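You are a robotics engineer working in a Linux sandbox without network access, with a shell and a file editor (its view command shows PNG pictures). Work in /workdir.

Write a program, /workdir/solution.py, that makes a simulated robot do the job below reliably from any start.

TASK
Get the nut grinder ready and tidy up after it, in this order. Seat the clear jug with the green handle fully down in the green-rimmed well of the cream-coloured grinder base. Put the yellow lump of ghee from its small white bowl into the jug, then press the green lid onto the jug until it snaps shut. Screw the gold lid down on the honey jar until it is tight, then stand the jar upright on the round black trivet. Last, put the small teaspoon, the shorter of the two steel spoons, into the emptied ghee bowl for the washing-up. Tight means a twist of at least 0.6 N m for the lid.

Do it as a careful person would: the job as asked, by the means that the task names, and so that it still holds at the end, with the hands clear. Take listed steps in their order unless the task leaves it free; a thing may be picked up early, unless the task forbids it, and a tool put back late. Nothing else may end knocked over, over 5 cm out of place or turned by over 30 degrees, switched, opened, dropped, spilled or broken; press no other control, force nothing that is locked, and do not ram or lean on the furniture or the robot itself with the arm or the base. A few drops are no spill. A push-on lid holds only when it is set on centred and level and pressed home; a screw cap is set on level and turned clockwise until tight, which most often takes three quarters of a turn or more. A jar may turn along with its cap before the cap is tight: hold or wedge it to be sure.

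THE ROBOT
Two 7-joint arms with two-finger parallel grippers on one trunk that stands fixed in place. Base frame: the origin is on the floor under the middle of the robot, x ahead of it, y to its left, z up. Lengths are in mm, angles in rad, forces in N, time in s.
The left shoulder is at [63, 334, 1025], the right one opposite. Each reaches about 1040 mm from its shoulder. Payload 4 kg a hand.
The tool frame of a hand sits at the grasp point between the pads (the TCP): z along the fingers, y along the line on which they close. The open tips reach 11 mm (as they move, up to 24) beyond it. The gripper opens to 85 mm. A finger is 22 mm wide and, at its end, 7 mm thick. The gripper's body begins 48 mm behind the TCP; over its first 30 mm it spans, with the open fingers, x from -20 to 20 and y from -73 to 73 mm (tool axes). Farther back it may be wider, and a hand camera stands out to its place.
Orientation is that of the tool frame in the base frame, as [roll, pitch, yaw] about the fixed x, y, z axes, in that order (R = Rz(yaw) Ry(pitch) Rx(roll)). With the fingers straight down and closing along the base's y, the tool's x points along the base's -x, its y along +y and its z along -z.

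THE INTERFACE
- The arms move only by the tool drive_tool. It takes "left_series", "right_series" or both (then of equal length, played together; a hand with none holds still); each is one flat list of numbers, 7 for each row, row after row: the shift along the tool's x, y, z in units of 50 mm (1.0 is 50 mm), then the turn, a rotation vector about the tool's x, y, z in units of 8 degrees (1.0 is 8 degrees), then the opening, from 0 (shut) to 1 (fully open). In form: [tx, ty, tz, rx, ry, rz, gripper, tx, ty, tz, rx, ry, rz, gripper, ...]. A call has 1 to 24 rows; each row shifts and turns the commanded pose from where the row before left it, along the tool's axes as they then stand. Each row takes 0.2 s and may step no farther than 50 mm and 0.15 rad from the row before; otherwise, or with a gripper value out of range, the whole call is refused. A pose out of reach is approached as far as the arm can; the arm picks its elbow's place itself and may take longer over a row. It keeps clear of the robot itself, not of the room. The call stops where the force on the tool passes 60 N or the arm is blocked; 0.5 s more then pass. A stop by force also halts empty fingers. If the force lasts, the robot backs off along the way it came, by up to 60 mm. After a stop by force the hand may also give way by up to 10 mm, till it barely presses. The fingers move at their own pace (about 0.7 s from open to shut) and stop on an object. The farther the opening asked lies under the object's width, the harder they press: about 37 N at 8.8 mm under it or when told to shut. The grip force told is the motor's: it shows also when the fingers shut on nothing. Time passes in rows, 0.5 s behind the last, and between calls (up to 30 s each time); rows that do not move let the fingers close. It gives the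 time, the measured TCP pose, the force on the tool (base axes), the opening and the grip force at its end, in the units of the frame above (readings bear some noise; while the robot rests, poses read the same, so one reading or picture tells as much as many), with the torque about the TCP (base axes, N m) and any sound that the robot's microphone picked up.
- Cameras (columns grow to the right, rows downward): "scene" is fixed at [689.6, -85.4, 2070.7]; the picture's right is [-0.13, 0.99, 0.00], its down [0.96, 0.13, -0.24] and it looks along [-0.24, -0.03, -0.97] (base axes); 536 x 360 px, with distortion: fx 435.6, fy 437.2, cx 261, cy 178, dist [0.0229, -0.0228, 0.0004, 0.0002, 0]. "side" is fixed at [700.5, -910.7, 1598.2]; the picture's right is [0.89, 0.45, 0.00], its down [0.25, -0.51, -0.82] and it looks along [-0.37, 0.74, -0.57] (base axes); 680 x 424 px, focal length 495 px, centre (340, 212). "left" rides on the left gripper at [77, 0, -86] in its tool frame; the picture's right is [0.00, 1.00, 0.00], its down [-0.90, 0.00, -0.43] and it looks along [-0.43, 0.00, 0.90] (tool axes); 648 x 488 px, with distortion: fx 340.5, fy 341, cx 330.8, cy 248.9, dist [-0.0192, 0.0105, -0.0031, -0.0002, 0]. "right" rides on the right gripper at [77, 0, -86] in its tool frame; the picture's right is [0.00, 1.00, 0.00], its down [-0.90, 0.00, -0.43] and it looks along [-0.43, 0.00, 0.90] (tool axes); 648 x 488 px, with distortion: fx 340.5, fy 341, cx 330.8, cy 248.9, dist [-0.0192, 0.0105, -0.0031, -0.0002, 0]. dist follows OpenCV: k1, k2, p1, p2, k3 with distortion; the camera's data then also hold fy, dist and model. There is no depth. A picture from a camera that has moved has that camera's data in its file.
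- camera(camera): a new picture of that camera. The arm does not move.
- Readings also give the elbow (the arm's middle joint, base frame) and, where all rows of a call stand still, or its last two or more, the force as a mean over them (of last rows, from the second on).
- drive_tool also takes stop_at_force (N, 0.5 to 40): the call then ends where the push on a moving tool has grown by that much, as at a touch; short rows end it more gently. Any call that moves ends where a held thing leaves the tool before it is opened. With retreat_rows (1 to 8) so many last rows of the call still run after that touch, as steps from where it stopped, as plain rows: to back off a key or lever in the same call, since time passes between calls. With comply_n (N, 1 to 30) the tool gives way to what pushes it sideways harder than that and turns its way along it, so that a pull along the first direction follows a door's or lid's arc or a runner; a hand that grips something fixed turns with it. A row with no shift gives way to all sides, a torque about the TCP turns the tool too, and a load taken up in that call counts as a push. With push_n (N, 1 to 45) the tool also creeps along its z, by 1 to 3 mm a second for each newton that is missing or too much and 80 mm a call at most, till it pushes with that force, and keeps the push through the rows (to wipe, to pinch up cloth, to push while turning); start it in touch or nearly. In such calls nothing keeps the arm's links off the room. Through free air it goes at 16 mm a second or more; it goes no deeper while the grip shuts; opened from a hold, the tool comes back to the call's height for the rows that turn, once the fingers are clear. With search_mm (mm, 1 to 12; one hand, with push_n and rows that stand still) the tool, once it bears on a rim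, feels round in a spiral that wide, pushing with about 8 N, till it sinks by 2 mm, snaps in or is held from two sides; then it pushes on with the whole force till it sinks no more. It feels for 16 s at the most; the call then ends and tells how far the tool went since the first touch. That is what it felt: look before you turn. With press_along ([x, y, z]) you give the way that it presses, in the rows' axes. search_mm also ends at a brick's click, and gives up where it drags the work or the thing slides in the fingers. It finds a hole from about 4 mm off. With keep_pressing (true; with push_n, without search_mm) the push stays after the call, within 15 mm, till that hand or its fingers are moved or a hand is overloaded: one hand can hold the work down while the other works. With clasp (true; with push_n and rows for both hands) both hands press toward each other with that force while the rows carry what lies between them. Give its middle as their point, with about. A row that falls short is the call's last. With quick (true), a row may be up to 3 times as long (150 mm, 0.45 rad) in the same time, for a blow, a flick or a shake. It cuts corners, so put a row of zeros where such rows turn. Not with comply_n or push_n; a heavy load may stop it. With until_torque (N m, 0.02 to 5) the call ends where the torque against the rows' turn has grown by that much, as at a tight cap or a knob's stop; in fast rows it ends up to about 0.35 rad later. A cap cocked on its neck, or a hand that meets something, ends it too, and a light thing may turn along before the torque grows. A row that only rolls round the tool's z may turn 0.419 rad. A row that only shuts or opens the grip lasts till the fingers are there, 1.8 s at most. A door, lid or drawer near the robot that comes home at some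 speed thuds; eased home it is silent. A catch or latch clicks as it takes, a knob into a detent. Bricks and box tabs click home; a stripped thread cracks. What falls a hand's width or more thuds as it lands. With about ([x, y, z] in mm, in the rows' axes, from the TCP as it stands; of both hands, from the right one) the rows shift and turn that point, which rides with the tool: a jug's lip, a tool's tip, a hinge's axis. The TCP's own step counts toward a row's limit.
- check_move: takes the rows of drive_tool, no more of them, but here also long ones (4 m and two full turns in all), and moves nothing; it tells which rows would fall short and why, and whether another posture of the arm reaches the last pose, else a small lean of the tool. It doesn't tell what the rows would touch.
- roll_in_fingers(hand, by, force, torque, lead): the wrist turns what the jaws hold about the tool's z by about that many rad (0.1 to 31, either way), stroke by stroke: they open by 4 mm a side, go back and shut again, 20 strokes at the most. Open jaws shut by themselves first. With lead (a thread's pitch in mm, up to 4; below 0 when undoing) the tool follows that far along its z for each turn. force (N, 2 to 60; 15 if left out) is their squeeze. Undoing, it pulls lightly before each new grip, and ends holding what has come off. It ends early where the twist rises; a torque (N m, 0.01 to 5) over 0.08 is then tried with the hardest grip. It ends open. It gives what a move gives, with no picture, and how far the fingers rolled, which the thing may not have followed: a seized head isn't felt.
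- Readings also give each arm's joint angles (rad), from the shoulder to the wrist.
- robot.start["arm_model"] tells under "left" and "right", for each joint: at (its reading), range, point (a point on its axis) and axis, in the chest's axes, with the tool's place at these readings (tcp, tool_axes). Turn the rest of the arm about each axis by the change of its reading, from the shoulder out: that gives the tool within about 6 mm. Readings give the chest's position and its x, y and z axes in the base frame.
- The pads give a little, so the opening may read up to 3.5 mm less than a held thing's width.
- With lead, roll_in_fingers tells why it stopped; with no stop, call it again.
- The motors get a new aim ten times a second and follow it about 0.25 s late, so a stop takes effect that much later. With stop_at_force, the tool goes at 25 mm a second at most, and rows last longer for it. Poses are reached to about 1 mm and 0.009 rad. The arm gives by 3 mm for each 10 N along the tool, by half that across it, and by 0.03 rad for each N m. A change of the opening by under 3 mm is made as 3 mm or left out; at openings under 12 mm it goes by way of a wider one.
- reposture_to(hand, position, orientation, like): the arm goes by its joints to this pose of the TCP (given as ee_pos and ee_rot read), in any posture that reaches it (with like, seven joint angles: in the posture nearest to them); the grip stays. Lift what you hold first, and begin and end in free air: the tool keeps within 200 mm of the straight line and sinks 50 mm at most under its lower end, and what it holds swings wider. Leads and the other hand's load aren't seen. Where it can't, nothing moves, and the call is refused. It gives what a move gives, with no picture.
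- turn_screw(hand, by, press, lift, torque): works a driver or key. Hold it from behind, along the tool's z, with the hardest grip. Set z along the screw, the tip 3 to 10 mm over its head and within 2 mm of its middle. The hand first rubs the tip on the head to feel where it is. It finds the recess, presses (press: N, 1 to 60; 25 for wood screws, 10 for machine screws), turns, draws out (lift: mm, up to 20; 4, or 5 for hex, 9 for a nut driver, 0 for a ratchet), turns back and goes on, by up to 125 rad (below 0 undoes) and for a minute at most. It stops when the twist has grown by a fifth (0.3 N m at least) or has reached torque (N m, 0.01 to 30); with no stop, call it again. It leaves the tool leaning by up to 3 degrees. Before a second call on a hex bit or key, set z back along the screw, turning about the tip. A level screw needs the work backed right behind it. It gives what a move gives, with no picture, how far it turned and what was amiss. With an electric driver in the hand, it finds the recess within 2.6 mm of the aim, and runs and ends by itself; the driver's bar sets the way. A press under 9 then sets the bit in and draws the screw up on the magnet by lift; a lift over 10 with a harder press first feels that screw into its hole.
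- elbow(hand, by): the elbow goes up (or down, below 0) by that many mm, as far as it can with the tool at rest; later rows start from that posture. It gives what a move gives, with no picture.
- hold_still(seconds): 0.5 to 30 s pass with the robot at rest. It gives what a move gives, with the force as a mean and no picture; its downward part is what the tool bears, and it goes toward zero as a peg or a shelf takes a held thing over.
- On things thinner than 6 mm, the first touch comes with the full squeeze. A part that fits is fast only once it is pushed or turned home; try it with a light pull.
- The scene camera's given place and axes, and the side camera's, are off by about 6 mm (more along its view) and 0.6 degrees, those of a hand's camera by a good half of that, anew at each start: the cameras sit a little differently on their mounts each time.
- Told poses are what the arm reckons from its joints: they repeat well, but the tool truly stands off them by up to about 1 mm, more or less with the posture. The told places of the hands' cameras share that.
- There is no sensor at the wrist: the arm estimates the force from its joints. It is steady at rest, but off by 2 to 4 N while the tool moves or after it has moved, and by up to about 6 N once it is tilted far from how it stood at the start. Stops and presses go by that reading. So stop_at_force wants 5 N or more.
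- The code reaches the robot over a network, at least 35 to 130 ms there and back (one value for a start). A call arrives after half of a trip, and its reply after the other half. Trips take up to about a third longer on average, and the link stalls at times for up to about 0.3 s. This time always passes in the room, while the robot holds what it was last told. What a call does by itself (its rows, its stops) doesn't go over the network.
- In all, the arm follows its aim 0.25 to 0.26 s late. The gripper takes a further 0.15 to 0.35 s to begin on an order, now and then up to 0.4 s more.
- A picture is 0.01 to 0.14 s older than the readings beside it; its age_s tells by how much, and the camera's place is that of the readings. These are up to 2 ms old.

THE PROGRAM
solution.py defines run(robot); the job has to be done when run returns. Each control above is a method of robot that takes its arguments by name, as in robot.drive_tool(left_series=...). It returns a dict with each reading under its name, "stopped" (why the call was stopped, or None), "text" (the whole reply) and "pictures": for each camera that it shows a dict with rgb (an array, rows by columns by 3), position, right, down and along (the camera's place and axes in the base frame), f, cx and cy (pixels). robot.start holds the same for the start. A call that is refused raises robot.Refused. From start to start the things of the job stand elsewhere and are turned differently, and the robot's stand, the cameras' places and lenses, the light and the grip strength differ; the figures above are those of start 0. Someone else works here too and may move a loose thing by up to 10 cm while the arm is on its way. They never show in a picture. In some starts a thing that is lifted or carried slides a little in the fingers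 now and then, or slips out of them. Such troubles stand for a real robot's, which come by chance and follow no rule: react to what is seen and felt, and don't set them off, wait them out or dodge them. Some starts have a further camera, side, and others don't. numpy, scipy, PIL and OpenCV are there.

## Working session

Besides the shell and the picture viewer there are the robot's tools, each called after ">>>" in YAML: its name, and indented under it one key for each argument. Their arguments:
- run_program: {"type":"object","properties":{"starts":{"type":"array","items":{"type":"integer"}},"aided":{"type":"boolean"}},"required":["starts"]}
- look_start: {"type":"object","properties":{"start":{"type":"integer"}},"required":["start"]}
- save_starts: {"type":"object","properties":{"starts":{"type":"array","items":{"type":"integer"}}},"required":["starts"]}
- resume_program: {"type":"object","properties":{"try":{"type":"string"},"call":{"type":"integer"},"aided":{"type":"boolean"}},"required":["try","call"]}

Start 0 reads:
time: 0.0
left_ee_pos: [371.7, 60.1, 1200.8]
left_ee_rot: [3.141, 0.0, -3.14]
left_force: [0.0, 0.0, 0.0]
left_moment: [0.0, 0.0, 0.0]
left_grip_width: 85.2
left_finger_force: 0.0
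left_joint angles: [0.7, 0.26, -0.016, 1.058, 0.003, 1.824, 2.426]
left_elbow: [146.0, 263.8, 1430.9]
right_ee_pos: [278.4, -601.2, 1201.1]
right_ee_rot: [-3.141, 0.0, 3.14]
right_force: [0.0, 0.0, 0.0]
right_moment: [0.0, 0.0, 0.0]
right_grip_width: 85.2
right_finger_force: 0.1
right_joint angles: [-0.476, 0.094, 0.487, 1.272, -0.045, 1.787, -2.19]
right_elbow: [95.0, -355.1, 1442.9]
chest position: [-0.1, 0.1, 1024.9]
chest axes: [[1.0, 0.0, 0.0], [0.0, 1.0, 0.0], [0.0, 0.0, 1.0]]
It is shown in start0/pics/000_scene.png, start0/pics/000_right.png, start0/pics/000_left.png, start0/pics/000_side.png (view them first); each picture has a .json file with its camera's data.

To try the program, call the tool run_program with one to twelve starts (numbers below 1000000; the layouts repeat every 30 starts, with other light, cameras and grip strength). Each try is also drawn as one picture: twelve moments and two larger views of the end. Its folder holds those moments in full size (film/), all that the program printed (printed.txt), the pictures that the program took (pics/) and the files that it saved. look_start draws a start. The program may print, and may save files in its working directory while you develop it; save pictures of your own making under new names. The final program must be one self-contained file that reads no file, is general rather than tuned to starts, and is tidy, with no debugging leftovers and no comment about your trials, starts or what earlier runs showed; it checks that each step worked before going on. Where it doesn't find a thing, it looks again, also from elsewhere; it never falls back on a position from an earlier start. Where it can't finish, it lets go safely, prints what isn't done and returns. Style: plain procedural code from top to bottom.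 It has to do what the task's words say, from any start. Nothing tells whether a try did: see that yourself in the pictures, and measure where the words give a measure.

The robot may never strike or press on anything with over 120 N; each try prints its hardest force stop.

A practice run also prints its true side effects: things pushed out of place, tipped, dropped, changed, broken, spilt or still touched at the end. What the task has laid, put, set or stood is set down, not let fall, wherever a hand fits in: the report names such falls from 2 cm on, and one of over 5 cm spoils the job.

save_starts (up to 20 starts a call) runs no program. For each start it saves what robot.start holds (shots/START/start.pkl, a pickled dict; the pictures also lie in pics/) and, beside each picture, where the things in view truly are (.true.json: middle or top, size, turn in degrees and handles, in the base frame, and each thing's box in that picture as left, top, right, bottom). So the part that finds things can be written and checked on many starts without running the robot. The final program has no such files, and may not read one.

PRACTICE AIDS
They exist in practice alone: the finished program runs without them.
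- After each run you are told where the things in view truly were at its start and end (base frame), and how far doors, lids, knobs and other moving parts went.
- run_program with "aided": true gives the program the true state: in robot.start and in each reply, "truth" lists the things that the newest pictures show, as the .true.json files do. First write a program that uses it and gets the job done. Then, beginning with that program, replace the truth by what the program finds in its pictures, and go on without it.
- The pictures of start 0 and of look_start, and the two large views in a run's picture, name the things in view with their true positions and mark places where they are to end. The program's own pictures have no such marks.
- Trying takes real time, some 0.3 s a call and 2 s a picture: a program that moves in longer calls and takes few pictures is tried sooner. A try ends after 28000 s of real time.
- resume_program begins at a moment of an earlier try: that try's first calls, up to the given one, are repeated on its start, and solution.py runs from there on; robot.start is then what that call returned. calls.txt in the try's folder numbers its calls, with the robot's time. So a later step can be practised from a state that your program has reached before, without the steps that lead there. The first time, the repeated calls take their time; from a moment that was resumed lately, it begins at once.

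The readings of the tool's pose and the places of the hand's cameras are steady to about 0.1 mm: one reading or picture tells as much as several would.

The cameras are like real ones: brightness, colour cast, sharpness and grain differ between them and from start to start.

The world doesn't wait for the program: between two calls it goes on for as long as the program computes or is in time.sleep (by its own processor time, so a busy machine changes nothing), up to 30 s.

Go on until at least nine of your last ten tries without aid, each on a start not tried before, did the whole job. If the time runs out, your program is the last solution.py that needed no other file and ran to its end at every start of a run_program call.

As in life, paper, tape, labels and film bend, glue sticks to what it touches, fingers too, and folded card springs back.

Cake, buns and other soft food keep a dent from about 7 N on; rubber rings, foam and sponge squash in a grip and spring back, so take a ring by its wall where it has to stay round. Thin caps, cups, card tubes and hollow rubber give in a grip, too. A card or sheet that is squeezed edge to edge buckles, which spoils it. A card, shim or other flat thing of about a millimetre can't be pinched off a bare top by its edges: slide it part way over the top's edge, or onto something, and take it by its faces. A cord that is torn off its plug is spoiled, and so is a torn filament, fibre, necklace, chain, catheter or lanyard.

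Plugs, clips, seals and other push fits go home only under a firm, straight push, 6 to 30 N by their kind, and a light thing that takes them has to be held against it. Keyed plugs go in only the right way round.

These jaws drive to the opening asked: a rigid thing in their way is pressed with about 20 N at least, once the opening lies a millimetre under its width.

```bash
cd /workdir; ls -laR . | head -50; cat start0/pics/*.json; nproc; free -g; python3 -c "import cv2, scipy, numpy, sys; print(cv2.__version__, scipy.__version__, numpy.__version__, sys.version)"
```

```text
.:
total 16
drwxr-xr-x  4 agent agent 4096 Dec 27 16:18 .
drwxr-xr-x 22 root  root  4096 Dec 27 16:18 ..
drwxr-xr-x  2 agent agent 4096 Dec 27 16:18 pics
drwxr-xr-x  3 agent agent 4096 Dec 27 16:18 start0

./pics:
total 8
drwxr-xr-x 2 agent agent 4096 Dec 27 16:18 .
drwxr-xr-x 4 agent agent 4096 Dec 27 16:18 ..

./start0:
total 12
drwxr-xr-x 3 agent agent 4096 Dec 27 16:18 .
drwxr-xr-x 4 agent agent 4096 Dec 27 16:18 ..
drwxr-xr-x 2 agent agent 4096 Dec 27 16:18 pics

./start0/pics:
total 1616
drwxr-xr-x 2 agent agent   4096 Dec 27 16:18 .
drwxr-xr-x 3 agent agent   4096 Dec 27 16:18 ..
-rw-r--r-- 1 agent agent    273 Jan  1  1970 000_left.json
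-rw-r--r-- 1 agent agent 484906 Jan  1  1970 000_left.png
-rw-r--r-- 1 agent agent    272 Jan  1  1970 000_right.json
-rw-r--r-- 1 agent agent 370785 Jan  1  1970 000_right.png
-rw-r--r-- 1 agent agent    273 Jan  1  1970 000_scene.json
-rw-r--r-- 1 agent agent 296440 Jan  1  1970 000_scene.png
-rw-r--r-- 1 agent agent    196 Jan  1  1970 000_side.json
-rw-r--r-- 1 agent agent 467831 Jan  1  1970 000_side.png
{"position": [295.4, 59.9, 1287.0], "right": [-0.0013, 1.0, -0.0004], "down": [0.9026, 0.0014, 0.4303], "along": [0.4303, 0.0002, -0.9026], "f": 340.5, "cx": 330.8, "cy": 248.9, "fy": 341.0, "dist": [-0.0192, 0.0105, -0.0031, -0.0002, 0], "model": "radial", "age_s": 0.102}{"position": [201.9, -601.1, 1286.7], "right": [0.0005, 1.0, 0.0005], "down": [0.9024, -0.0006, 0.431], "along": [0.431, 0.0003, -0.9024], "f": 340.5, "cx": 330.8, "cy": 248.9, "fy": 341.0, "dist": [-0.0192, 0.0105, -0.0031, -0.0002, 0], "model": "radial", "age_s": 0.091}{"position": [689.6, -85.4, 2070.7], "right": [-0.1328, 0.9911, 0.0], "down": [0.9609, 0.1288, -0.245], "along": [-0.2429, -0.0325, -0.9695], "f": 435.6, "cx": 261.0, "cy": 178.0, "fy": 437.2, "dist": [0.0229, -0.0228, 0.0004, 0.0002, 0], "model": "radial", "age_s": 0.086}{"position": [700.5, -910.7, 1598.2], "right": [0.8943, 0.4474, 0.0], "down": [0.2547, -0.5091, -0.8222], "along": [-0.3678, 0.7353, -0.5693], "f": 495.0, "cx": 340.0, "cy": 212.0, "age_s": 0.103}2
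               total        used        free      shared  buff/cache   available
Mem:               3           0           3           0           0           3
Swap:              0           0           0
4.12.0 1.16.1 2.3.5 3.13.15 (main, Aug  5 2026, 12:25:43) [GCC 15.3.0]
```

View /workdir/start0/pics/000_scene.png

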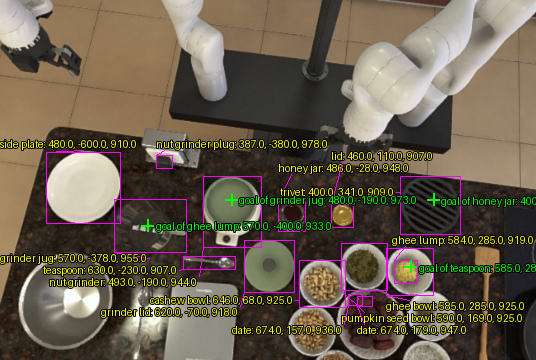

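View /workdir/start0/pics/000_right.png

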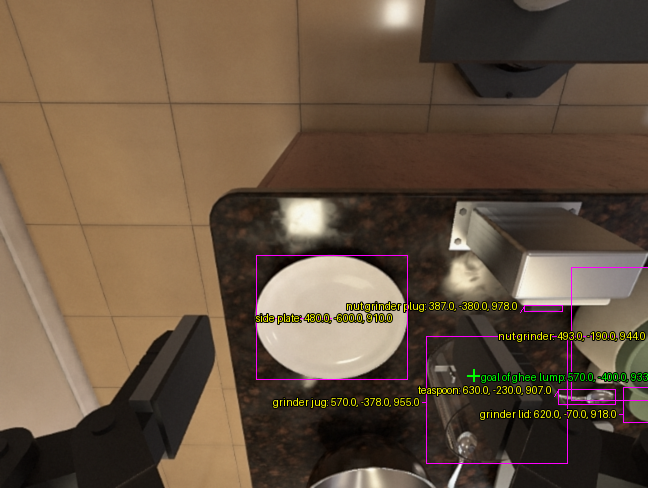

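View /workdir/start0/pics/000_left.png

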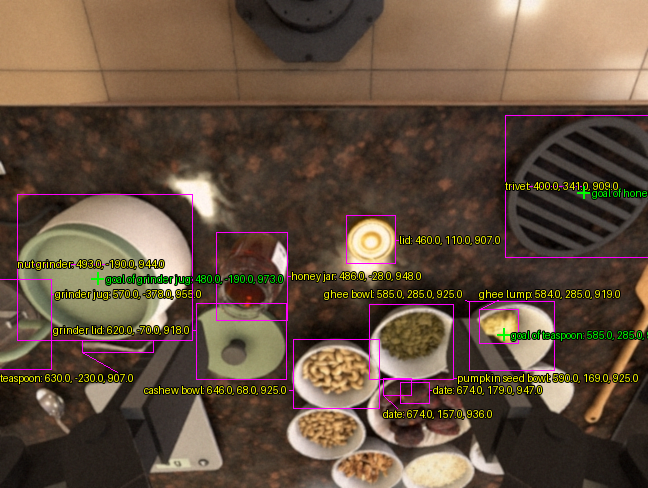

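View /workdir/start0/pics/000_side.png

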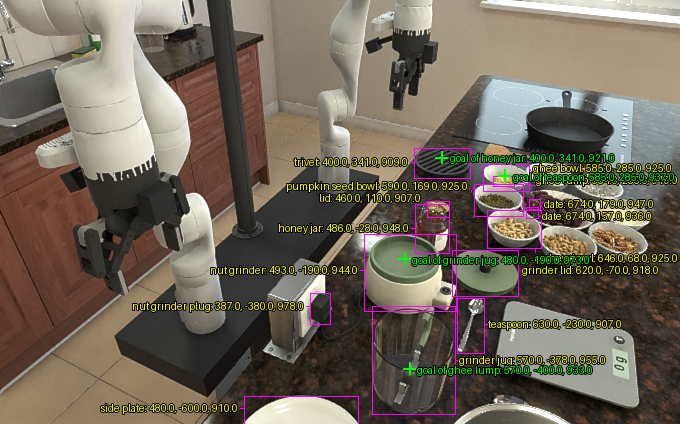

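>>> save_starts:
  starts: [0,1,2,3,4,5,6,7,8,9,10,11,12,13,14,15,16,17,18,19]

```text
shots/0: start.pkl, pics/000_scene.true.json, pics/000_right.true.json, pics/000_left.true.json, pics/000_side.true.json
shots/1: start.pkl, pics/000_scene.true.json, pics/000_right.true.json, pics/000_left.true.json, pics/000_side.true.json
shots/2: start.pkl, pics/000_scene.true.json, pics/000_right.true.json, pics/000_left.true.json, pics/000_side.true.json
shots/3: start.pkl, pics/000_scene.true.json, pics/000_right.true.json, pics/000_left.true.json, pics/000_side.true.json
shots/4: start.pkl, pics/000_scene.true.json, pics/000_right.true.json, pics/000_left.true.json, pics/000_side.true.json
shots/5: start.pkl, pics/000_scene.true.json, pics/000_right.true.json, pics/000_left.true.json, pics/000_side.true.json
shots/6: start.pkl, pics/000_scene.true.json, pics/000_right.true.json, pics/000_left.true.json, pics/000_side.true.json
shots/7: start.pkl, pics/000_scene.true.json, pics/000_right.true.json, pics/000_left.true.json, pics/000_side.true.json
shots/8: start.pkl, pics/000_scene.true.json, pics/000_right.true.json, pics/000_left.true.json, pics/000_side.true.json
shots/9: start.pkl, pics/000_scene.true.json, pics/000_right.true.json, pics/000_left.true.json, pics/000_side.true.json
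shots/10: start.pkl, pics/000_scene.true.json, pics/000_right.true.json, pics/000_left.true.json, pics/000_side.true.json
shots/11: start.pkl, pics/000_scene.true.json, pics/000_right.true.json, pics/000_left.true.json, pics/000_side.true.json
shots/12: start.pkl, pics/000_scene.true.json, pics/000_right.true.json, pics/000_left.true.json, pics/000_side.true.json
shots/13: start.pkl, pics/000_scene.true.json, pics/000_right.true.json, pics/000_left.true.json, pics/000_side.true.json
shots/14: start.pkl, pics/000_scene.true.json, pics/000_right.true.json, pics/000_left.true.json, pics/000_side.true.json
shots/15: start.pkl, pics/000_scene.true.json, pics/000_right.true.json, pics/000_left.true.json, pics/000_side.true.json
shots/16: start.pkl, pics/000_scene.true.json, pics/000_right.true.json, pics/000_left.true.json, pics/000_side.true.json
shots/17: start.pkl, pics/000_scene.true.json, pics/000_right.true.json, pics/000_left.true.json, pics/000_side.true.json
shots/18: start.pkl, pics/000_scene.true.json, pics/000_right.true.json, pics/000_left.true.json, pics/000_side.true.json
shots/19: start.pkl, pics/000_scene.true.json, pics/000_right.true.json, pics/000_left.true.json, pics/000_side.true.json
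```

```bash
cd /workdir; ls shots/0 shots/0/pics; for f in shots/0/pics/*.true.json; do echo $f; cat $f; echo; done; python3 -c "
import pickle
s=pickle.load(open('shots/0/start.pkl','rb'))
for k,v in s.items():
    if k=='pictures':
        for c,p in v.items(): print(c,{a:(b.shape if a=='rgb' else b) for a,b in p.items()})
    else: print(k,repr(v))
"
```

```text
shots/0:
pics
start.pkl

shots/0/pics:
000_left.json
000_left.png
000_left.true.json
000_right.json
000_right.png
000_right.true.json
000_scene.json
000_scene.png
000_scene.true.json
000_side.json
000_side.png
000_side.true.json
shots/0/pics/000_left.true.json
{"time_s": 0.0, "things": [{"name": "grinder jug", "centre": [570.0, -378.0, 955.0], "size": [169.0, 124.0, 110.0], "yaw": 90.0, "tilt": 0, "foot_top_z": [900.0, 1010.0], "box": [-1, 279, 51, 369]}, {"name": "grinder well", "top": [480.0, -190.0, 973.0], "size": [120.0, 120.0], "yaw": 90.0}, {"name": "ghee lump", "centre": [584.0, 285.0, 919.0], "corners": [[559.0, 296.0, 922.0], [577.0, 258.0, 916.0], [611.0, 268.0, 916.0], [594.0, 311.0, 917.0]], "top_z": 937.0, "box": [479, 309, 518, 343]}, {"name": "honey jar", "centre": [486.0, -28.0, 948.0], "size": [70.0, 70.0, 96.0], "yaw": 128.0, "tilt": 0, "foot_top_z": [900.0, 996.0], "box": [216, 232, 287, 320]}, {"name": "trivet", "centre": [400.0, 341.0, 909.0], "size": [160.0, 160.0, 18.0], "yaw": -114.0, "tilt": 0, "foot_top_z": [900.0, 918.0], "box": [505, 115, 658, 257]}, {"name": "teaspoon", "centre": [630.0, -230.0, 907.0], "size": [140.0, 29.0, 14.0], "yaw": 90.0, "tilt": 0, "foot_top_z": [900.0, 914.0], "handles": [[630.0, -249.0, 907.0]], "box": [82, 340, 153, 352]}, {"name": "ghee bowl", "centre": [585.0, 285.0, 925.0], "size": [115.0, 114.0, 49.0], "yaw": 90.0, "tilt": 0, "foot_top_z": [900.0,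 949.0], "box": [469, 301, 554, 370]}, {"name": "lid", "centre": [460.0, 110.0, 907.0], "size": [60.0, 59.0, 14.0], "yaw": 90.0, "tilt": 0, "foot_top_z": [900.0, 914.0], "box": [346, 215, 395, 263]}, {"name": "nut grinder plug", "centre": [387.0, -380.0, 978.0], "size": [36.0, 40.0, 43.0], "yaw": 90.0, "tilt": 90, "foot_top_z": [958.0, 998.0]}, {"name": "side plate", "centre": [480.0, -600.0, 910.0], "size": [200.0, 197.0, 20.0], "yaw": 90.0, "tilt": 0, "foot_top_z": [900.0, 920.0]}, {"name": "pumpkin seed bowl", "centre": [590.0, 169.0, 925.0], "size": [115.0, 114.0, 49.0], "yaw": 90.0, "tilt": 0, "foot_top_z": [900.0, 949.0], "box": [369, 304, 453, 379]}, {"name": "nut grinder", "centre": [493.0, -190.0, 944.0], "size": [156.0, 181.0, 88.0], "yaw": 90.0, "tilt": 0, "foot_top_z": [900.0, 988.0], "box": [17, 194, 192, 340]}, {"name": "cashew bowl", "centre": [646.0, 68.0, 925.0], "size": [115.0, 114.0, 49.0], "yaw": 90.0, "tilt": 0, "foot_top_z": [900.0, 949.0], "box": [293, 339, 379, 408]}, {"name": "grinder lid", "centre": [620.0, -70.0, 918.0], "size": [134.0, 133.0, 36.0], "yaw": 90.0, "tilt": 0, "foot_top_z": [900.0, 936.0], "box": [196, 303, 286, 379]}, {"name": "date", "centre": [674.0, 179.0, 947.0], "size": [44.0, 23.0, 19.0], "yaw": 87.0, "tilt": 26, "foot_top_z": [929.0, 966.0], "box": [400, 382, 429, 403]}, {"name": "date", "centre": [674.0, 157.0, 936.0], "size": [39.0, 23.0, 19.0], "yaw": 113.0, "tilt": 47, "foot_top_z": [917.0, 954.0], "box": [383, 378, 411, 395]}]}
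shots/0/pics/000_right.true.json
{"time_s": 0.0, "things": [{"name": "grinder jug", "centre": [570.0, -378.0, 955.0], "size": [169.0, 124.0, 110.0], "yaw": 90.0, "tilt": 0, "foot_top_z": [900.0, 1010.0], "box": [426, 336, 567, 463]}, {"name": "grinder well", "top": [480.0, -190.0, 973.0], "size": [120.0, 120.0], "yaw": 90.0}, {"name": "ghee lump", "centre": [584.0, 285.0, 919.0], "corners": [[559.0, 296.0, 922.0], [577.0, 258.0, 916.0], [611.0, 268.0, 916.0], [594.0, 311.0, 917.0]], "top_z": 937.0}, {"name": "honey jar", "centre": [486.0, -28.0, 948.0], "size": [70.0, 70.0, 96.0], "yaw": 128.0, "tilt": 0, "foot_top_z": [900.0, 996.0]}, {"name": "trivet", "centre": [400.0, 341.0, 909.0], "size": [160.0, 160.0, 18.0], "yaw": -114.0, "tilt": 0, "foot_top_z": [900.0, 918.0]}, {"name": "teaspoon", "centre": [630.0, -230.0, 907.0], "size": [140.0, 29.0, 14.0], "yaw": 90.0, "tilt": 0, "foot_top_z": [900.0, 914.0], "handles": [[630.0, -249.0, 907.0]], "box": [558, 389, 615, 404]}, {"name": "ghee bowl", "centre": [585.0, 285.0, 925.0], "size": [115.0, 114.0, 49.0], "yaw": 90.0, "tilt": 0, "foot_top_z": [900.0, 949.0]}, {"name": "lid", "centre": [460.0, 110.0, 907.0], "size": [60.0, 59.0, 14.0], "yaw": 90.0, "tilt": 0, "foot_top_z": [900.0, 914.0]}, {"name": "nut grinder plug", "centre": [387.0, -380.0, 978.0], "size": [36.0, 40.0, 43.0], "yaw": 90.0, "tilt": 90, "foot_top_z": [958.0, 998.0], "box": [524, 305, 562, 311]}, {"name": "side plate", "centre": [480.0, -600.0, 910.0], "size": [200.0, 197.0, 20.0], "yaw": 90.0, "tilt": 0, "foot_top_z": [900.0, 920.0], "box": [256, 255, 407, 379]}, {"name": "pumpkin seed bowl", "centre": [590.0, 169.0, 925.0], "size": [115.0, 114.0, 49.0], "yaw": 90.0, "tilt": 0, "foot_top_z": [900.0, 949.0]}, {"name": "nut grinder", "centre": [493.0, -190.0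, 944.0], "size": [156.0, 181.0, 88.0], "yaw": 90.0, "tilt": 0, "foot_top_z": [900.0, 988.0], "box": [571, 267, 662, 400]}, {"name": "cashew bowl", "centre": [646.0, 68.0, 925.0], "size": [115.0, 114.0, 49.0], "yaw": 90.0, "tilt": 0, "foot_top_z": [900.0, 949.0]}, {"name": "grinder lid", "centre": [620.0, -70.0, 918.0], "size": [134.0, 133.0, 36.0], "yaw": 90.0, "tilt": 0, "foot_top_z": [900.0, 936.0], "box": [623, 387, 661, 422]}, {"name": "date", "centre": [674.0, 179.0, 947.0], "size": [44.0, 23.0, 19.0], "yaw": 87.0, "tilt": 26, "foot_top_z": [929.0, 966.0]}, {"name": "date", "centre": [674.0, 157.0, 936.0], "size": [39.0, 23.0, 19.0], "yaw": 113.0, "tilt": 47, "foot_top_z": [917.0, 954.0]}]}
shots/0/pics/000_scene.true.json
{"time_s": 0.0, "things": [{"name": "grinder jug", "centre": [570.0, -378.0, 955.0], "size": [169.0, 124.0, 110.0], "yaw": 90.0, "tilt": 0, "foot_top_z": [900.0, 1010.0], "box": [114, 199, 186, 252]}, {"name": "grinder well", "top": [480.0, -190.0, 973.0], "size": [120.0, 120.0], "yaw": 90.0}, {"name": "ghee lump", "centre": [584.0, 285.0, 919.0], "corners": [[559.0, 296.0, 922.0], [577.0, 258.0, 916.0], [611.0, 268.0, 916.0], [594.0, 311.0, 917.0]], "top_z": 937.0, "box": [394, 260, 417, 283]}, {"name": "honey jar", "centre": [486.0, -28.0, 948.0], "size": [70.0, 70.0, 96.0], "yaw": 128.0, "tilt": 0, "foot_top_z": [900.0, 996.0], "box": [278, 201, 305, 231]}, {"name": "trivet", "centre": [400.0, 341.0, 909.0], "size": [160.0, 160.0, 18.0], "yaw": -114.0, "tilt": 0, "foot_top_z": [900.0, 918.0], "box": [400, 176, 460, 234]}, {"name": "teaspoon", "centre": [630.0, -230.0, 907.0], "size": [140.0, 29.0, 14.0], "yaw": 90.0, "tilt": 0, "foot_top_z": [900.0, 914.0], "handles": [[630.0, -249.0, 907.0]], "box": [183, 256, 235, 269]}, {"name": "ghee bowl",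 "centre": [585.0, 285.0, 925.0], "size": [115.0, 114.0, 49.0], "yaw": 90.0, "tilt": 0, "foot_top_z": [900.0, 949.0], "box": [386, 248, 433, 295]}, {"name": "lid", "centre": [460.0, 110.0, 907.0], "size": [60.0, 59.0, 14.0], "yaw": 90.0, "tilt": 0, "foot_top_z": [900.0, 914.0], "box": [331, 204, 353, 227]}, {"name": "nut grinder plug", "centre": [387.0, -380.0, 978.0], "size": [36.0, 40.0, 43.0], "yaw": 90.0, "tilt": 90, "foot_top_z": [958.0, 998.0], "box": [156, 155, 172, 168]}, {"name": "side plate", "centre": [480.0, -600.0, 910.0], "size": [200.0, 197.0, 20.0], "yaw": 90.0, "tilt": 0, "foot_top_z": [900.0, 920.0], "box": [46, 152, 120, 223]}, {"name": "pumpkin seed bowl", "centre": [590.0, 169.0, 925.0], "size": [115.0, 114.0, 49.0], "yaw": 90.0, "tilt": 0, "foot_top_z": [900.0, 949.0], "box": [341, 243, 387, 290]}, {"name": "nut grinder", "centre": [493.0, -190.0, 944.0], "size": [156.0, 181.0, 88.0], "yaw": 90.0, "tilt": 0, "foot_top_z": [900.0, 988.0], "box": [203, 176, 261, 247]}, {"name": "cashew bowl", "centre": [646.0, 68.0, 925.0], "size": [115.0, 114.0, 49.0], "yaw": 90.0, "tilt": 0, "foot_top_z": [900.0, 949.0], "box": [299, 260, 345, 307]}, {"name": "grinder lid", "centre": [620.0, -70.0, 918.0], "size": [134.0, 133.0, 36.0], "yaw": 90.0, "tilt": 0, "foot_top_z": [900.0, 936.0], "box": [244, 240, 294, 292]}, {"name": "date", "centre": [674.0, 179.0, 947.0], "size": [44.0, 23.0, 19.0], "yaw": 87.0, "tilt": 26, "foot_top_z": [929.0, 966.0], "box": [357, 296, 372, 306]}, {"name": "date", "centre": [674.0, 157.0, 936.0], "size": [39.0, 23.0, 19.0], "yaw": 113.0, "tilt": 47, "foot_top_z": [917.0, 954.0], "box": [348, 294, 362, 305]}]}
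shots/0/pics/000_side.true.json
{"time_s": 0.0, "things": [{"name": "grinder jug", "centre": [570.0, -378.0, 955.0], "size": [169.0, 124.0, 110.0], "yaw": 90.0, "tilt": 0, "foot_top_z": [900.0, 1010.0], "box": [372, 306, 455, 414]}, {"name": "grinder well", "top": [480.0, -190.0, 973.0], "size": [120.0, 120.0], "yaw": 90.0}, {"name": "ghee lump", "centre": [584.0, 285.0, 919.0], "corners": [[559.0, 296.0, 922.0], [577.0, 258.0, 916.0], [611.0, 268.0, 916.0], [594.0, 311.0, 917.0]], "top_z": 937.0, "box": [493, 176, 514, 186]}, {"name": "honey jar", "centre": [486.0, -28.0, 948.0], "size": [70.0, 70.0, 96.0], "yaw": 128.0, "tilt": 0, "foot_top_z": [900.0, 996.0], "box": [415, 204, 449, 253]}, {"name": "trivet", "centre": [400.0, 341.0, 909.0], "size": [160.0, 160.0, 18.0], "yaw": -114.0, "tilt": 0, "foot_top_z": [900.0, 918.0], "box": [414, 148, 470, 178]}, {"name": "teaspoon", "centre": [630.0, -230.0, 907.0], "size": [140.0, 29.0, 14.0], "yaw": 90.0, "tilt": 0, "foot_top_z": [900.0, 914.0], "handles": [[630.0, -249.0, 907.0]], "box": [457, 298, 484, 353]}, {"name": "ghee bowl", "centre": [585.0, 285.0, 925.0], "size": [115.0, 114.0, 49.0], "yaw": 90.0, "tilt": 0, "foot_top_z": [900.0, 949.0], "box": [483, 164, 529, 191]}, {"name": "lid", "centre": [460.0, 110.0, 907.0], "size": [60.0, 59.0, 14.0], "yaw": 90.0, "tilt": 0, "foot_top_z": [900.0, 914.0], "box": [427, 201, 449, 217]}, {"name": "nut grinder plug", "centre": [387.0, -380.0, 978.0], "size": [36.0, 40.0, 43.0], "yaw": 90.0, "tilt": 90, "foot_top_z": [958.0, 998.0], "box": [310, 293, 330, 324]}, {"name": "side plate", "centre": [480.0, -600.0, 910.0], "size": [200.0, 197.0, 20.0], "yaw": 90.0, "tilt": 0, "foot_top_z": [900.0, 920.0], "box": [244, 396, 358, 424]}, {"name": "pumpkin seed bowl", "centre": [590.0, 169.0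, 925.0], "size": [115.0, 114.0, 49.0], "yaw": 90.0, "tilt": 0, "foot_top_z": [900.0, 949.0], "box": [474, 184, 523, 216]}, {"name": "nut grinder", "centre": [493.0, -190.0, 944.0], "size": [156.0, 181.0, 88.0], "yaw": 90.0, "tilt": 0, "foot_top_z": [900.0, 988.0], "box": [364, 234, 456, 311]}, {"name": "cashew bowl", "centre": [646.0, 68.0, 925.0], "size": [115.0, 114.0, 49.0], "yaw": 90.0, "tilt": 0, "foot_top_z": [900.0, 949.0], "box": [487, 210, 541, 248]}, {"name": "grinder lid", "centre": [620.0, -70.0, 918.0], "size": [134.0, 133.0, 36.0], "yaw": 90.0, "tilt": 0, "foot_top_z": [900.0, 936.0], "box": [452, 250, 518, 296]}, {"name": "date", "centre": [674.0, 179.0, 947.0], "size": [44.0, 23.0, 19.0], "yaw": 87.0, "tilt": 26, "foot_top_z": [929.0, 966.0], "box": [529, 199, 540, 209]}, {"name": "date", "centre": [674.0, 157.0, 936.0], "size": [39.0, 23.0, 19.0], "yaw": 113.0, "tilt": 47, "foot_top_z": [917.0, 954.0], "box": [526, 207, 538, 218]}]}
stopped None
text 'time: 0.0\nleft_ee_pos: [371.7, 60.1, 1200.8]\nleft_ee_rot: [3.141, 0.0, -3.14]\nleft_force: [0.0, 0.0, 0.0]\nleft_moment: [0.0, 0.0, 0.0]\nleft_grip_width: 85.2\nleft_finger_force: 0.0\nleft_joint angles: [0.7, 0.26, -0.016, 1.058, 0.003, 1.824, 2.426]\nleft_elbow: [146.0, 263.8, 1430.9]\nright_ee_pos: [278.4, -601.2, 1201.1]\nright_ee_rot: [-3.141, 0.0, 3.14]\nright_force: [0.0, 0.0, 0.0]\nright_moment: [0.0, 0.0, 0.0]\nright_grip_width: 85.2\nright_finger_force: 0.1\nright_joint angles: [-0.476, 0.094, 0.487, 1.272, -0.045, 1.787, -2.19]\nright_elbow: [95.0, -355.1, 1442.9]\nchest position: [-0.1, 0.1, 1024.9]\nchest axes: [[1.0, 0.0, 0.0], [0.0, 1.0, 0.0], [0.0, 0.0, 1.0]]'
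time 0.0
left_ee_pos [371.7, 60.1, 1200.8]
left_ee_rot [3.141, 0.0, -3.14]
left_force [0.0, 0.0, 0.0]
left_moment [0.0, 0.0, 0.0]
left_grip_width 85.2
left_finger_force 0.0
left_joint angles [0.7, 0.26, -0.016, 1.058, 0.003, 1.824, 2.426]
left_elbow [146.0, 263.8, 1430.9]
right_ee_pos [278.4, -601.2, 1201.1]
right_ee_rot [-3.141, 0.0, 3.14]
right_force [0.0, 0.0, 0.0]
right_moment [0.0, 0.0, 0.0]
right_grip_width 85.2
right_finger_force 0.1
right_joint angles [-0.476, 0.094, 0.487, 1.272, -0.045, 1.787, -2.19]
right_elbow [95.0, -355.1, 1442.9]
chest position [-0.1, 0.1, 1024.9]
chest axes [[1.0, 0.0, 0.0], [0.0, 1.0, 0.0], [0.0, 0.0, 1.0]]
scene {'position': array([ 689.6,  -85.4, 2070.7]), 'right': array([-0.1328,  0.9911,  0.    ]), 'down': array([ 0.9609,  0.1288, -0.245 ]), 'along': array([-0.2429, -0.0325, -0.9695]), 'f': 435.6, 'cx': 261.0, 'cy': 178.0, 'fy': 437.2, 'dist': array([ 0.0229, -0.0228,  0.0004,  0.0002,  0.    ]), 'model': 'radial', 'age_s': 0.086, 'rgb': (360, 536, 3)}
right {'position': array([ 201.9, -601.1, 1286.7]), 'right': array([5.e-04, 1.e+00, 5.e-04]), 'down': array([ 9.024e-01, -6.000e-04,  4.310e-01]), 'along': array([ 4.310e-01,  3.000e-04, -9.024e-01]), 'f': 340.5, 'cx': 330.8, 'cy': 248.9, 'fy': 341.0, 'dist': array([-0.0192,  0.0105, -0.0031, -0.0002,  0.    ]), 'model': 'radial', 'age_s': 0.091, 'rgb': (488, 648, 3)}
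left {'position': array([ 295.4,   59.9, 1287. ]), 'right': array([-1.3e-03,  1.0e+00, -4.0e-04]), 'down': array([0.9026, 0.0014, 0.4303]), 'along': array([ 4.303e-01,  2.000e-04, -9.026e-01]), 'f': 340.5, 'cx': 330.8, 'cy': 248.9, 'fy': 341.0, 'dist': array([-0.0192,  0.0105, -0.0031, -0.0002,  0.    ]), 'model': 'radial', 'age_s': 0.102, 'rgb': (488, 648, 3)}
side {'position': array([ 700.5, -910.7, 1598.2]), 'right': array([0.8943, 0.4474, 0.    ]), 'down': array([ 0.2547, -0.5091, -0.8222]), 'along': array([-0.3678,  0.7353, -0.5693]), 'f': 495.0, 'cx': 340.0, 'cy': 212.0, 'age_s': 0.103, 'rgb': (424, 680, 3)}
arm_model {'left': {'at': [0.69988, 0.26023, -0.01536, 1.05697, 0.00349, 1.82439, 2.42688], 'range': [[-3.05433, 3.05433], [-2.19911, 2.19911], [-3.05433, 3.05433], [0.03491, 2.53073], [-3.05433, 3.05433], [-2.04204, 2.04204], [-3.05433, 3.05433]], 'point': [[60.0, 330.0, -128.4], [63.5, 334.1, 0.0], [109.0, 304.1, 203.3], [146.2, 264.4, 406.6], [294.5, 127.5, 458.9], [371.9, 60.3, 485.5], [371.7, 60.1, 318.1]], 'axis': [[0.0, 0.0, -1.0], [0.6442, 0.7649, 0.0], [0.1968, -0.1657, 0.9663], [0.6554, 0.7553, -0.0039], [0.7318, -0.6337, 0.2509], [0.6548, 0.7558, -0.0005], [-0.0004, -0.0004, -1.0]], 'slides': [False, False, False, False, False, False, False], 'tcp': [371.7, 60.0, 176.0], 'tool_axes': [[-1.0, -0.0009, 0.0004], [-0.0009, 1.0, -0.0004], [-0.0004, -0.0004, -1.0]]}, 'right': {'at': [-0.4763, 0.09372, 0.48764, 1.27165, -0.04573, 1.78669, -2.19004], 'range': [[-3.05433, 3.05433], [-2.19911, 2.19911], [-3.05433, 3.05433], [0.03491, 2.53073], [-3.05433, 3.05433], [-2.04204, 2.04204], [-3.05433, 3.05433]], 'point': [[60.0, -330.0, -128.4], [57.5, -334.8, 0.0], [72.1, -349.5, 209.5], [94.9, -354.9, 418.6], [218.1, -517.1, 463.0], [278.2, -601.3, 485.7], [278.5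, -601.2, 318.3]], 'axis': [[0.0, 0.0, 1.0], [0.4585, 0.8887, 0.0], [-0.0832, 0.0429, -0.9956], [0.8197, 0.5712, -0.0439], [-0.5661, 0.796, -0.2144], [0.8148, 0.5797, 0.0008], [-0.0007, -0.0003, 1.0]], 'slides': [False, False, False, False, False, False, False], 'tcp': [278.6, -601.2, 176.2], 'tool_axes': [[-1.0, 0.0009, -0.0007], [0.0009, 1.0, 0.0003], [0.0007, 0.0003, -1.0]]}}
```

>>> save_starts:
  starts: [20,21,22,23,24,25,26,27,28,29]

```text
shots/20: start.pkl, pics/000_scene.true.json, pics/000_right.true.json, pics/000_left.true.json, pics/000_side.true.json
shots/21: start.pkl, pics/000_scene.true.json, pics/000_right.true.json, pics/000_left.true.json, pics/000_side.true.json
shots/22: start.pkl, pics/000_scene.true.json, pics/000_right.true.json, pics/000_left.true.json, pics/000_side.true.json
shots/23: start.pkl, pics/000_scene.true.json, pics/000_right.true.json, pics/000_left.true.json, pics/000_side.true.json
shots/24: start.pkl, pics/000_scene.true.json, pics/000_right.true.json, pics/000_left.true.json, pics/000_side.true.json
shots/25: start.pkl, pics/000_scene.true.json, pics/000_right.true.json, pics/000_left.true.json, pics/000_side.true.json
shots/26: start.pkl, pics/000_scene.true.json, pics/000_right.true.json, pics/000_left.true.json, pics/000_side.true.json
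shots/27: start.pkl, pics/000_scene.true.json, pics/000_right.true.json, pics/000_left.true.json, pics/000_side.true.json
shots/28: start.pkl, pics/000_scene.true.json, pics/000_right.true.json, pics/000_left.true.json, pics/000_side.true.json
shots/29: start.pkl, pics/000_scene.true.json, pics/000_right.true.json, pics/000_left.true.json, pics/000_side.true.json
```

```bash
cd /workdir; cat > summ.py <<'E'
import pickle, json, glob, sys
import numpy as np
for s in range(30):
    try: st=pickle.load(open(f'shots/{s}/start.pkl','rb'))
    except: continue
    T=json.load(open(f'shots/{s}/pics/000_scene.true.json'))['things']
    print('==',s,list(st['pictures']), st['left_ee_pos'], st['right_ee_pos'], st['chest position'], st['pictures']['scene']['position'], st['pictures']['scene']['f'],st['pictures']['scene']['rgb'].shape, st['pictures']['left']['f'], st['pictures']['left']['rgb'].shape)
    for t in T:
        if t['name'] in ('date',): continue
        print('   ',t['name'], t.get('centre',t.get('top')), t.get('size'), t.get('yaw'), t.get('foot_top_z',t.get('top_z')))
E
python3 summ.py | head -150
```

```text
== 0 ['scene', 'right', 'left', 'side'] [371.7, 60.1, 1200.8] [278.4, -601.2, 1201.1] [-0.1, 0.1, 1024.9] [ 689.6  -85.4 2070.7] 435.6 (360, 536, 3) 340.5 (488, 648, 3)
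    grinder jug [570.0, -378.0, 955.0] [169.0, 124.0, 110.0] 90.0 [900.0, 1010.0]
    grinder well [480.0, -190.0, 973.0] [120.0, 120.0] 90.0 None
    ghee lump [584.0, 285.0, 919.0] None None 937.0
    honey jar [486.0, -28.0, 948.0] [70.0, 70.0, 96.0] 128.0 [900.0, 996.0]
    trivet [400.0, 341.0, 909.0] [160.0, 160.0, 18.0] -114.0 [900.0, 918.0]
    teaspoon [630.0, -230.0, 907.0] [140.0, 29.0, 14.0] 90.0 [900.0, 914.0]
    ghee bowl [585.0, 285.0, 925.0] [115.0, 114.0, 49.0] 90.0 [900.0, 949.0]
    lid [460.0, 110.0, 907.0] [60.0, 59.0, 14.0] 90.0 [900.0, 914.0]
    nut grinder plug [387.0, -380.0, 978.0] [36.0, 40.0, 43.0] 90.0 [958.0, 998.0]
    side plate [480.0, -600.0, 910.0] [200.0, 197.0, 20.0] 90.0 [900.0, 920.0]
    pumpkin seed bowl [590.0, 169.0, 925.0] [115.0, 114.0, 49.0] 90.0 [900.0, 949.0]
    nut grinder [493.0, -190.0, 944.0] [156.0, 181.0, 88.0] 90.0 [900.0, 988.0]
    cashew bowl [646.0, 68.0, 925.0] [115.0, 114.0, 49.0] 90.0 [900.0, 949.0]
    grinder lid [620.0, -70.0, 918.0] [134.0, 133.0, 36.0] 90.0 [900.0, 936.0]
== 1 ['scene', 'right', 'left', 'side'] [370.4, 64.9, 1201.2] [278.4, -603.9, 1201.1] [-0.1, 0.0, 1024.7] [ 635.4  -61.2 2044.9] 415.1 (360, 536, 3) 340.5 (488, 648, 3)
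    grinder jug [570.0, -378.0, 955.0] [169.0, 124.0, 110.0] 90.0 [900.0, 1010.0]
    grinder well [480.0, -190.0, 973.0] [120.0, 120.0] 90.0 None
    ghee lump [584.0, 285.0, 919.0] None None 937.0
    honey jar [496.0, 27.0, 948.0] [70.0, 70.0, 96.0] 170.0 [900.0, 996.0]
    trivet [417.0, 288.0, 909.0] [160.0, 160.0, 18.0] -172.0 [900.0, 918.0]
    teaspoon [630.0, -230.0, 907.0] [140.0, 29.0, 14.0] 90.0 [900.0, 914.0]
    ghee bowl [585.0, 285.0, 925.0] [115.0, 114.0, 49.0] 90.0 [900.0, 949.0]
    lid [460.0, 110.0, 907.0] [60.0, 59.0, 14.0] 90.0 [900.0, 914.0]
    nut grinder plug [387.0, -380.0, 978.0] [36.0, 40.0, 43.0] 90.0 [958.0, 998.0]
    side plate [480.0, -600.0, 910.0] [200.0, 197.0, 20.0] 90.0 [900.0, 920.0]
    pumpkin seed bowl [590.0, 169.0, 925.0] [115.0, 114.0, 49.0] 90.0 [900.0, 949.0]
    nut grinder [493.0, -190.0, 944.0] [156.0, 181.0, 88.0] 90.0 [900.0, 988.0]
    cashew bowl [646.0, 68.0, 925.0] [115.0, 114.0, 49.0] 90.0 [900.0, 949.0]
    grinder lid [620.0, -70.0, 918.0] [134.0, 133.0, 36.0] 90.0 [900.0, 936.0]
== 2 ['scene', 'right', 'left', 'side'] [341.3, 159.3, 1201.4] [359.9, -109.4, 1200.9] [-0.0, 0.1, 1024.8] [ 786.4  106.4 2299.2] 487.1 (360, 536, 3) 340.5 (488, 648, 3)
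    grinder jug [520.0, -278.0, 955.0] [169.0, 124.0, 110.0] 90.0 [900.0, 1010.0]
    grinder well [430.0, -90.0, 973.0] [120.0, 120.0] 90.0 None
    ghee lump [534.0, 385.0, 919.0] None None 937.0
    honey jar [295.0, 128.0, 948.0] [70.0, 70.0, 96.0] 17.0 [900.0, 996.0]
    trivet [328.0, 392.0, 909.0] [160.0, 160.0, 18.0] -80.0 [900.0, 918.0]
    teaspoon [580.0, -130.0, 907.0] [140.0, 29.0, 14.0] 90.0 [900.0, 914.0]
    ghee bowl [535.0, 385.0, 925.0] [115.0, 114.0, 49.0] 90.0 [900.0, 949.0]
    nut grinder [443.0, -90.0, 944.0] [156.0, 181.0, 88.0] 90.0 [900.0, 988.0]
    nut grinder plug [337.0, -280.0, 978.0] [36.0, 40.0, 43.0] 90.0 [958.0, 998.0]
    lid [410.0, 210.0, 907.0] [60.0, 59.0, 14.0] 90.0 [900.0, 914.0]
    pulse key [519.0, -90.0, 931.0] None None None
    nut grinder cord [372.0, -228.0, 910.0] None None 948.0
    pumpkin seed bowl [540.0, 269.0, 925.0] [115.0, 114.0, 49.0] 90.0 [900.0, 949.0]
    grinder beater [520.0, -298.0, 916.0] None None None
    cashew bowl [596.0, 168.0, 925.0] [115.0, 114.0, 49.0] 90.0 [900.0, 949.0]
    grinder lid [570.0, 30.0, 918.0] [134.0, 133.0, 36.0] 90.0 [900.0, 936.0]
== 3 ['scene', 'right', 'left', 'side'] [338.2, 165.1, 1201.3] [365.2, -91.5, 1200.9] [0.0, -0.0, 1024.9] [  27.7   12.1 1503.3] 262.7 (360, 536, 3) 340.5 (488, 648, 3)
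    grinder jug [491.0, -292.0, 955.0] [169.0, 124.0, 110.0] 4.0 [900.0, 1010.0]
    grinder well [430.0, -90.0, 973.0] [120.0, 120.0] 90.0 None
    ghee lump [534.0, 385.0, 919.0] None None 937.0
    honey jar [327.0, 194.0, 948.0] [70.0, 70.0, 96.0] -82.0 [900.0, 996.0]
    trivet [365.0, 360.0, 909.0] [160.0, 160.0, 18.0] 93.0 [900.0, 918.0]
    teaspoon [580.0, -130.0, 907.0] [140.0, 29.0, 14.0] 90.0 [900.0, 914.0]
    ghee bowl [535.0, 385.0, 925.0] [115.0, 114.0, 49.0] 90.0 [900.0, 949.0]
    nut grinder [443.0, -90.0, 944.0] [156.0, 181.0, 88.0] 90.0 [900.0, 988.0]
    nut grinder plug [337.0, -280.0, 978.0] [36.0, 40.0, 43.0] 90.0 [958.0, 998.0]
    lid [410.0, 210.0, 907.0] [60.0, 59.0, 14.0] 90.0 [900.0, 914.0]
    pulse key [519.0, -90.0, 931.0] None None None
    nut grinder cord [372.0, -228.0, 910.0] None None 948.0
    pumpkin seed bowl [540.0, 269.0, 925.0] [115.0, 114.0, 49.0] 90.0 [900.0, 949.0]
    grinder beater [472.0, -293.0, 916.0] None None None
    grinder lid [570.0, 30.0, 918.0] [134.0, 133.0, 36.0] 90.0 [900.0, 936.0]
    cashew bowl [596.0, 168.0, 925.0] [115.0, 114.0, 49.0] 90.0 [900.0, 949.0]
== 4 ['scene', 'right', 'left', 'side'] [348.7, 141.9, 1201.9] [302.5, -582.5, 1201.3] [-0.1, -0.0, 1024.8] [ 714.   113.5 2051.4] 369.4 (360, 536, 3) 340.5 (488, 648, 3)
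    grinder jug [620.0, -328.0, 955.0] [169.0, 124.0, 110.0] 90.0 [900.0, 1010.0]
    grinder well [530.0, -140.0, 973.0] [120.0, 120.0] 90.0 None
    ghee lump [634.0, 335.0, 919.0] None None 937.0
    honey jar [434.0, 63.0, 948.0] [70.0, 70.0, 96.0] 62.0 [900.0, 996.0]
    trivet [465.0, 366.0, 909.0] [160.0, 160.0, 18.0] 98.0 [900.0, 918.0]
    teaspoon [680.0, -180.0, 907.0] [140.0, 29.0, 14.0] 90.0 [900.0, 914.0]
    ghee bowl [635.0, 335.0, 925.0] [115.0, 114.0, 49.0] 90.0 [900.0, 949.0]
    lid [510.0, 160.0, 907.0] [60.0, 59.0, 14.0] 90.0 [900.0, 914.0]
    nut grinder plug [437.0, -330.0, 978.0] [36.0, 40.0, 43.0] 90.0 [958.0, 998.0]
    side plate [530.0, -550.0, 910.0] [200.0, 197.0, 20.0] 90.0 [900.0, 920.0]
    pumpkin seed bowl [640.0, 219.0, 925.0] [115.0, 114.0, 49.0] 90.0 [900.0, 949.0]
    nut grinder [543.0, -140.0, 944.0] [156.0, 181.0, 88.0] 90.0 [900.0, 988.0]
    cashew bowl [696.0, 118.0, 925.0] [115.0, 114.0, 49.0] 90.0 [900.0, 949.0]
== 5 ['scene', 'right', 'left', 'side'] [349.3, 139.8, 1201.5] [320.5, -196.6, 1221.5] [0.0, -0.2, 1025.1] [ 666.6   71.4 1968. ] 476.3 (360, 536, 3) 340.5 (488, 648, 3)
    grinder jug [478.0, -329.0, 955.0] [169.0, 124.0, 110.0] 85.0 [900.0, 1010.0]
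    grinder well [430.0, -140.0, 973.0] [120.0, 120.0] 90.0 None
    ghee lump [534.0, 335.0, 919.0] None None 937.0
    honey jar [315.0, 29.0, 948.0] [70.0, 70.0, 96.0] 118.0 [900.0, 996.0]
    trivet [375.0, 373.0, 909.0] [160.0, 160.0, 18.0] 93.0 [900.0, 918.0]
    teaspoon [580.0, -180.0, 907.0] [140.0, 29.0, 14.0] 90.0 [900.0, 914.0]
    ghee bowl [535.0, 335.0, 925.0] [115.0, 114.0, 49.0] 90.0 [900.0, 949.0]
    nut grinder plug [337.0, -330.0, 978.0] [36.0, 40.0, 43.0] 90.0 [958.0, 998.0]
    lid [410.0, 160.0, 907.0] [60.0, 59.0, 14.0] 90.0 [900.0, 914.0]
    nut grinder [443.0, -140.0, 944.0] [156.0, 181.0, 88.0] 90.0 [900.0, 988.0]
    nut grinder cord [372.0, -278.0, 910.0] None None 948.0
    pumpkin seed bowl [540.0, 219.0, 925.0] [115.0, 114.0, 49.0] 90.0 [900.0, 949.0]
    pulse key [519.0, -140.0, 931.0] None None None
    cashew bowl [596.0, 118.0, 925.0] [115.0, 114.0, 49.0] 90.0 [900.0, 949.0]
    grinder beater [476.0, -348.0, 916.0] None None None
== 6 ['scene', 'right', 'left', 'side'] [355.3, 123.3, 1201.2] [343.1, -155.0, 1226.0] [-0.1, -0.1, 1024.9] [ 610.6  -10.3 1969. ] 454.0 (360, 536, 3) 340.5 (488, 648, 3)
    grinder jug [520.0, -328.0, 955.0] [169.0, 124.0, 110.0] 90.0 [900.0, 1010.0]
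    grinder well [430.0, -140.0, 973.0] [120.0, 120.0] 90.0 None
    ghee lump [534.0, 335.0, 919.0] None None 937.0
    honey jar [433.0, 23.0, 948.0] [70.0, 70.0, 96.0] 31.0 [900.0, 996.0]
    trivet [352.0, 317.0, 909.0] [160.0, 160.0, 18.0] -2.0 [900.0, 918.0]
    teaspoon [580.0, -180.0, 907.0] [140.0, 29.0, 14.0] 90.0 [900.0, 914.0]
    ghee bowl [535.0, 335.0, 925.0] [115.0, 114.0, 49.0] 90.0 [900.0, 949.0]
    lid [410.0, 160.0, 907.0] [60.0, 59.0, 14.0] 90.0 [900.0, 914.0]
    nut grinder plug [337.0, -330.0, 978.0] [36.0, 40.0, 43.0] 90.0 [958.0, 998.0]
    nut grinder [443.0, -140.0, 944.0] [156.0, 181.0, 88.0] 90.0 [900.0, 988.0]
    nut grinder cord [372.0, -278.0, 910.0] None None 948.0
    pulse key [519.0, -140.0, 931.0] None None None
    pumpkin seed bowl [540.0, 219.0, 925.0] [115.0, 114.0, 49.0] 90.0 [900.0, 949.0]
    cashew bowl [596.0, 118.0, 925.0] [115.0, 114.0, 49.0] 90.0 [900.0, 949.0]
== 7 ['scene', 'right', 'left', 'side'] [343.0, 155.1, 1200.9] [351.0, -134.6, 1201.0] [-0.0, -0.2, 1024.7] [ 608.9   81.2 1993.4] 462.0 (360, 536, 3) 340.5 (488, 648, 3)
    grinder jug [520.0, -328.0, 955.0] [169.0, 124.0, 110.0] 90.0 [900.0, 1010.0]
    grinder well [430.0, -140.0, 973.0] [120.0, 120.0] 90.0 None
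    ghee lump [534.0, 335.0, 919.0] None None 937.0
    honey jar [295.0, 140.0, 948.0] [70.0, 70.0, 96.0] 55.0 [900.0, 996.0]
    trivet [340.0, 335.0, 909.0] [160.0, 160.0, 18.0] -38.0 [900.0, 918.0]
    teaspoon [580.0, -180.0, 907.0] [140.0, 29.0, 14.0] 90.0 [900.0, 914.0]
    ghee bowl [535.0, 335.0, 925.0] [115.0, 114.0, 49.0] 90.0 [900.0, 949.0]
    nut grinder [443.0, -140.0, 944.0] [156.0, 181.0, 88.0] 90.0 [900.0, 988.0]
    nut grinder plug [337.0, -330.0, 978.0] [36.0, 40.0, 43.0] 90.0 [958.0, 998.0]
    lid [410.0, 160.0, 907.0] [60.0, 59.0, 14.0] 90.0 [900.0, 914.0]
    pulse key [519.0, -140.0, 931.0] None None None
    nut grinder cord [372.0, -278.0, 910.0] None None 948.0
    pumpkin seed bowl [540.0, 219.0, 925.0] [115.0, 114.0, 49.0] 90.0 [900.0, 949.0]
    cashew bowl [596.0, 118.0, 925.0] [115.0, 114.0, 49.0] 90.0 [900.0, 949.0]
    grinder lid [570.0, -20.0, 918.0] [134.0, 133.0, 36.0] 90.0 [900.0, 936.0]
== 8 ['scene', 'right', 'left', 'side'] [357.3, 118.5, 1201.2] [320.1, -197.9, 1201.2] [0.1, 0.1, 1024.8] [ 589.6   29.1 2028.9] 470.0 (360, 536, 3) 340.5 (488, 648, 3)
    grinder jug [520.0, -328.0, 955.0] [169.0, 124.0, 110.0] 90.0 [900.0, 1010.0]
    grinder well [430.0, -140.0, 973.0] [120.0, 120.0] 90.0 None
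    ghee lump [534.0, 336.0, 919.0] None None 937.0
    honey jar [305.0, -7.0, 948.0] [70.0, 70.0, 96.0] -9.0 [900.0, 996.0]
    trivet [330.0, 432.0, 909.0] [160.0, 160.0, 18.0] 95.0 [900.0, 918.0]
    teaspoon [580.0, -180.0, 907.0] [140.0, 29.0, 14.0] 90.0 [900.0, 914.0]
    ghee bowl [535.0, 335.0, 925.0] [115.0, 114.0, 49.0] 90.0 [900.0, 949.0]
    nut grinder plug [337.0, -330.0, 978.0] [36.0, 40.0, 43.0] 90.0 [958.0, 998.0]
    nut grinder [443.0, -140.0, 944.0] [156.0, 181.0, 88.0] 90.0 [900.0, 988.0]
    lid [410.0, 160.0, 907.0] [60.0, 59.0, 14.0] 90.0 [900.0, 914.0]
    nut grinder cord [372.0, -278.0, 910.0] None None 948.0
    pulse key [519.0, -140.0, 931.0] None None None
    pumpkin seed bowl [540.0, 219.0, 925.0] [115.0, 114.0, 49.0] 90.0 [900.0, 949.0]
    cashew bowl [596.0, 118.0, 925.0] [115.0, 114.0, 49.0] 90.0 [900.0, 949.0]
    grinder beater [520.0, -348.0, 916.0] None None None
    grinder lid [570.0, -20.0, 918.0] [134.0, 133.0, 36.0] 90.0 [900.0, 936.0]
== 9 ['scene', 'right', 'left', 'side'] [353.4, 128.2, 1201.1] [348.5, -142.5, 1201.3] [-0.1, 0.1, 1024.7] [ 721.7 -129.7 1941.4] 399.9 (360, 536, 3) 340.5 (488, 648, 3)
    grinder jug [520.0, -328.0, 955.0] [169.0, 124.0, 110.0] 90.0 [900.0, 1010.0]
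    grinder well [430.0, -140.0, 973.0] [120.0, 120.0] 90.0 None
    ghee lump [534.0, 336.0, 919.0] None None 937.0
    honey jar [394.0, 4.0, 948.0] [70.0, 70.0, 96.0] -4.0 [900.0, 996.0]
    trivet [345.0, 358.0, 909.0] [160.0, 160.0, 18.0] -174.0 [900.0, 918.0]
    teaspoon [580.0, -180.0, 907.0] [140.0, 29.0, 14.0] 90.0 [900.0, 914.0]
    ghee bowl [535.0, 335.0, 925.0] [115.0, 114.0, 49.0] 90.0 [900.0, 949.0]Traceback (most recent call last):
  File "/workdir/summ.py", line 10, in <module>
    print('   ',t['name'], t.get('centre',t.get('top')), t.get('size'), t.get('yaw'), t.get('foot_top_z',t.get('top_z')))
    ~~~~~^^^^^^^^^^^^^^^^^^^^^^^^^^^^^^^^^^^^^^^^^^^^^^^^^^^^^^^^^^^^^^^^^^^^^^^^^^^^^^^^^^^^^^^^^^^^^^^^^^^^^^^^^^^^^^^^
BrokenPipeError: [Errno 32] Broken pipe
```

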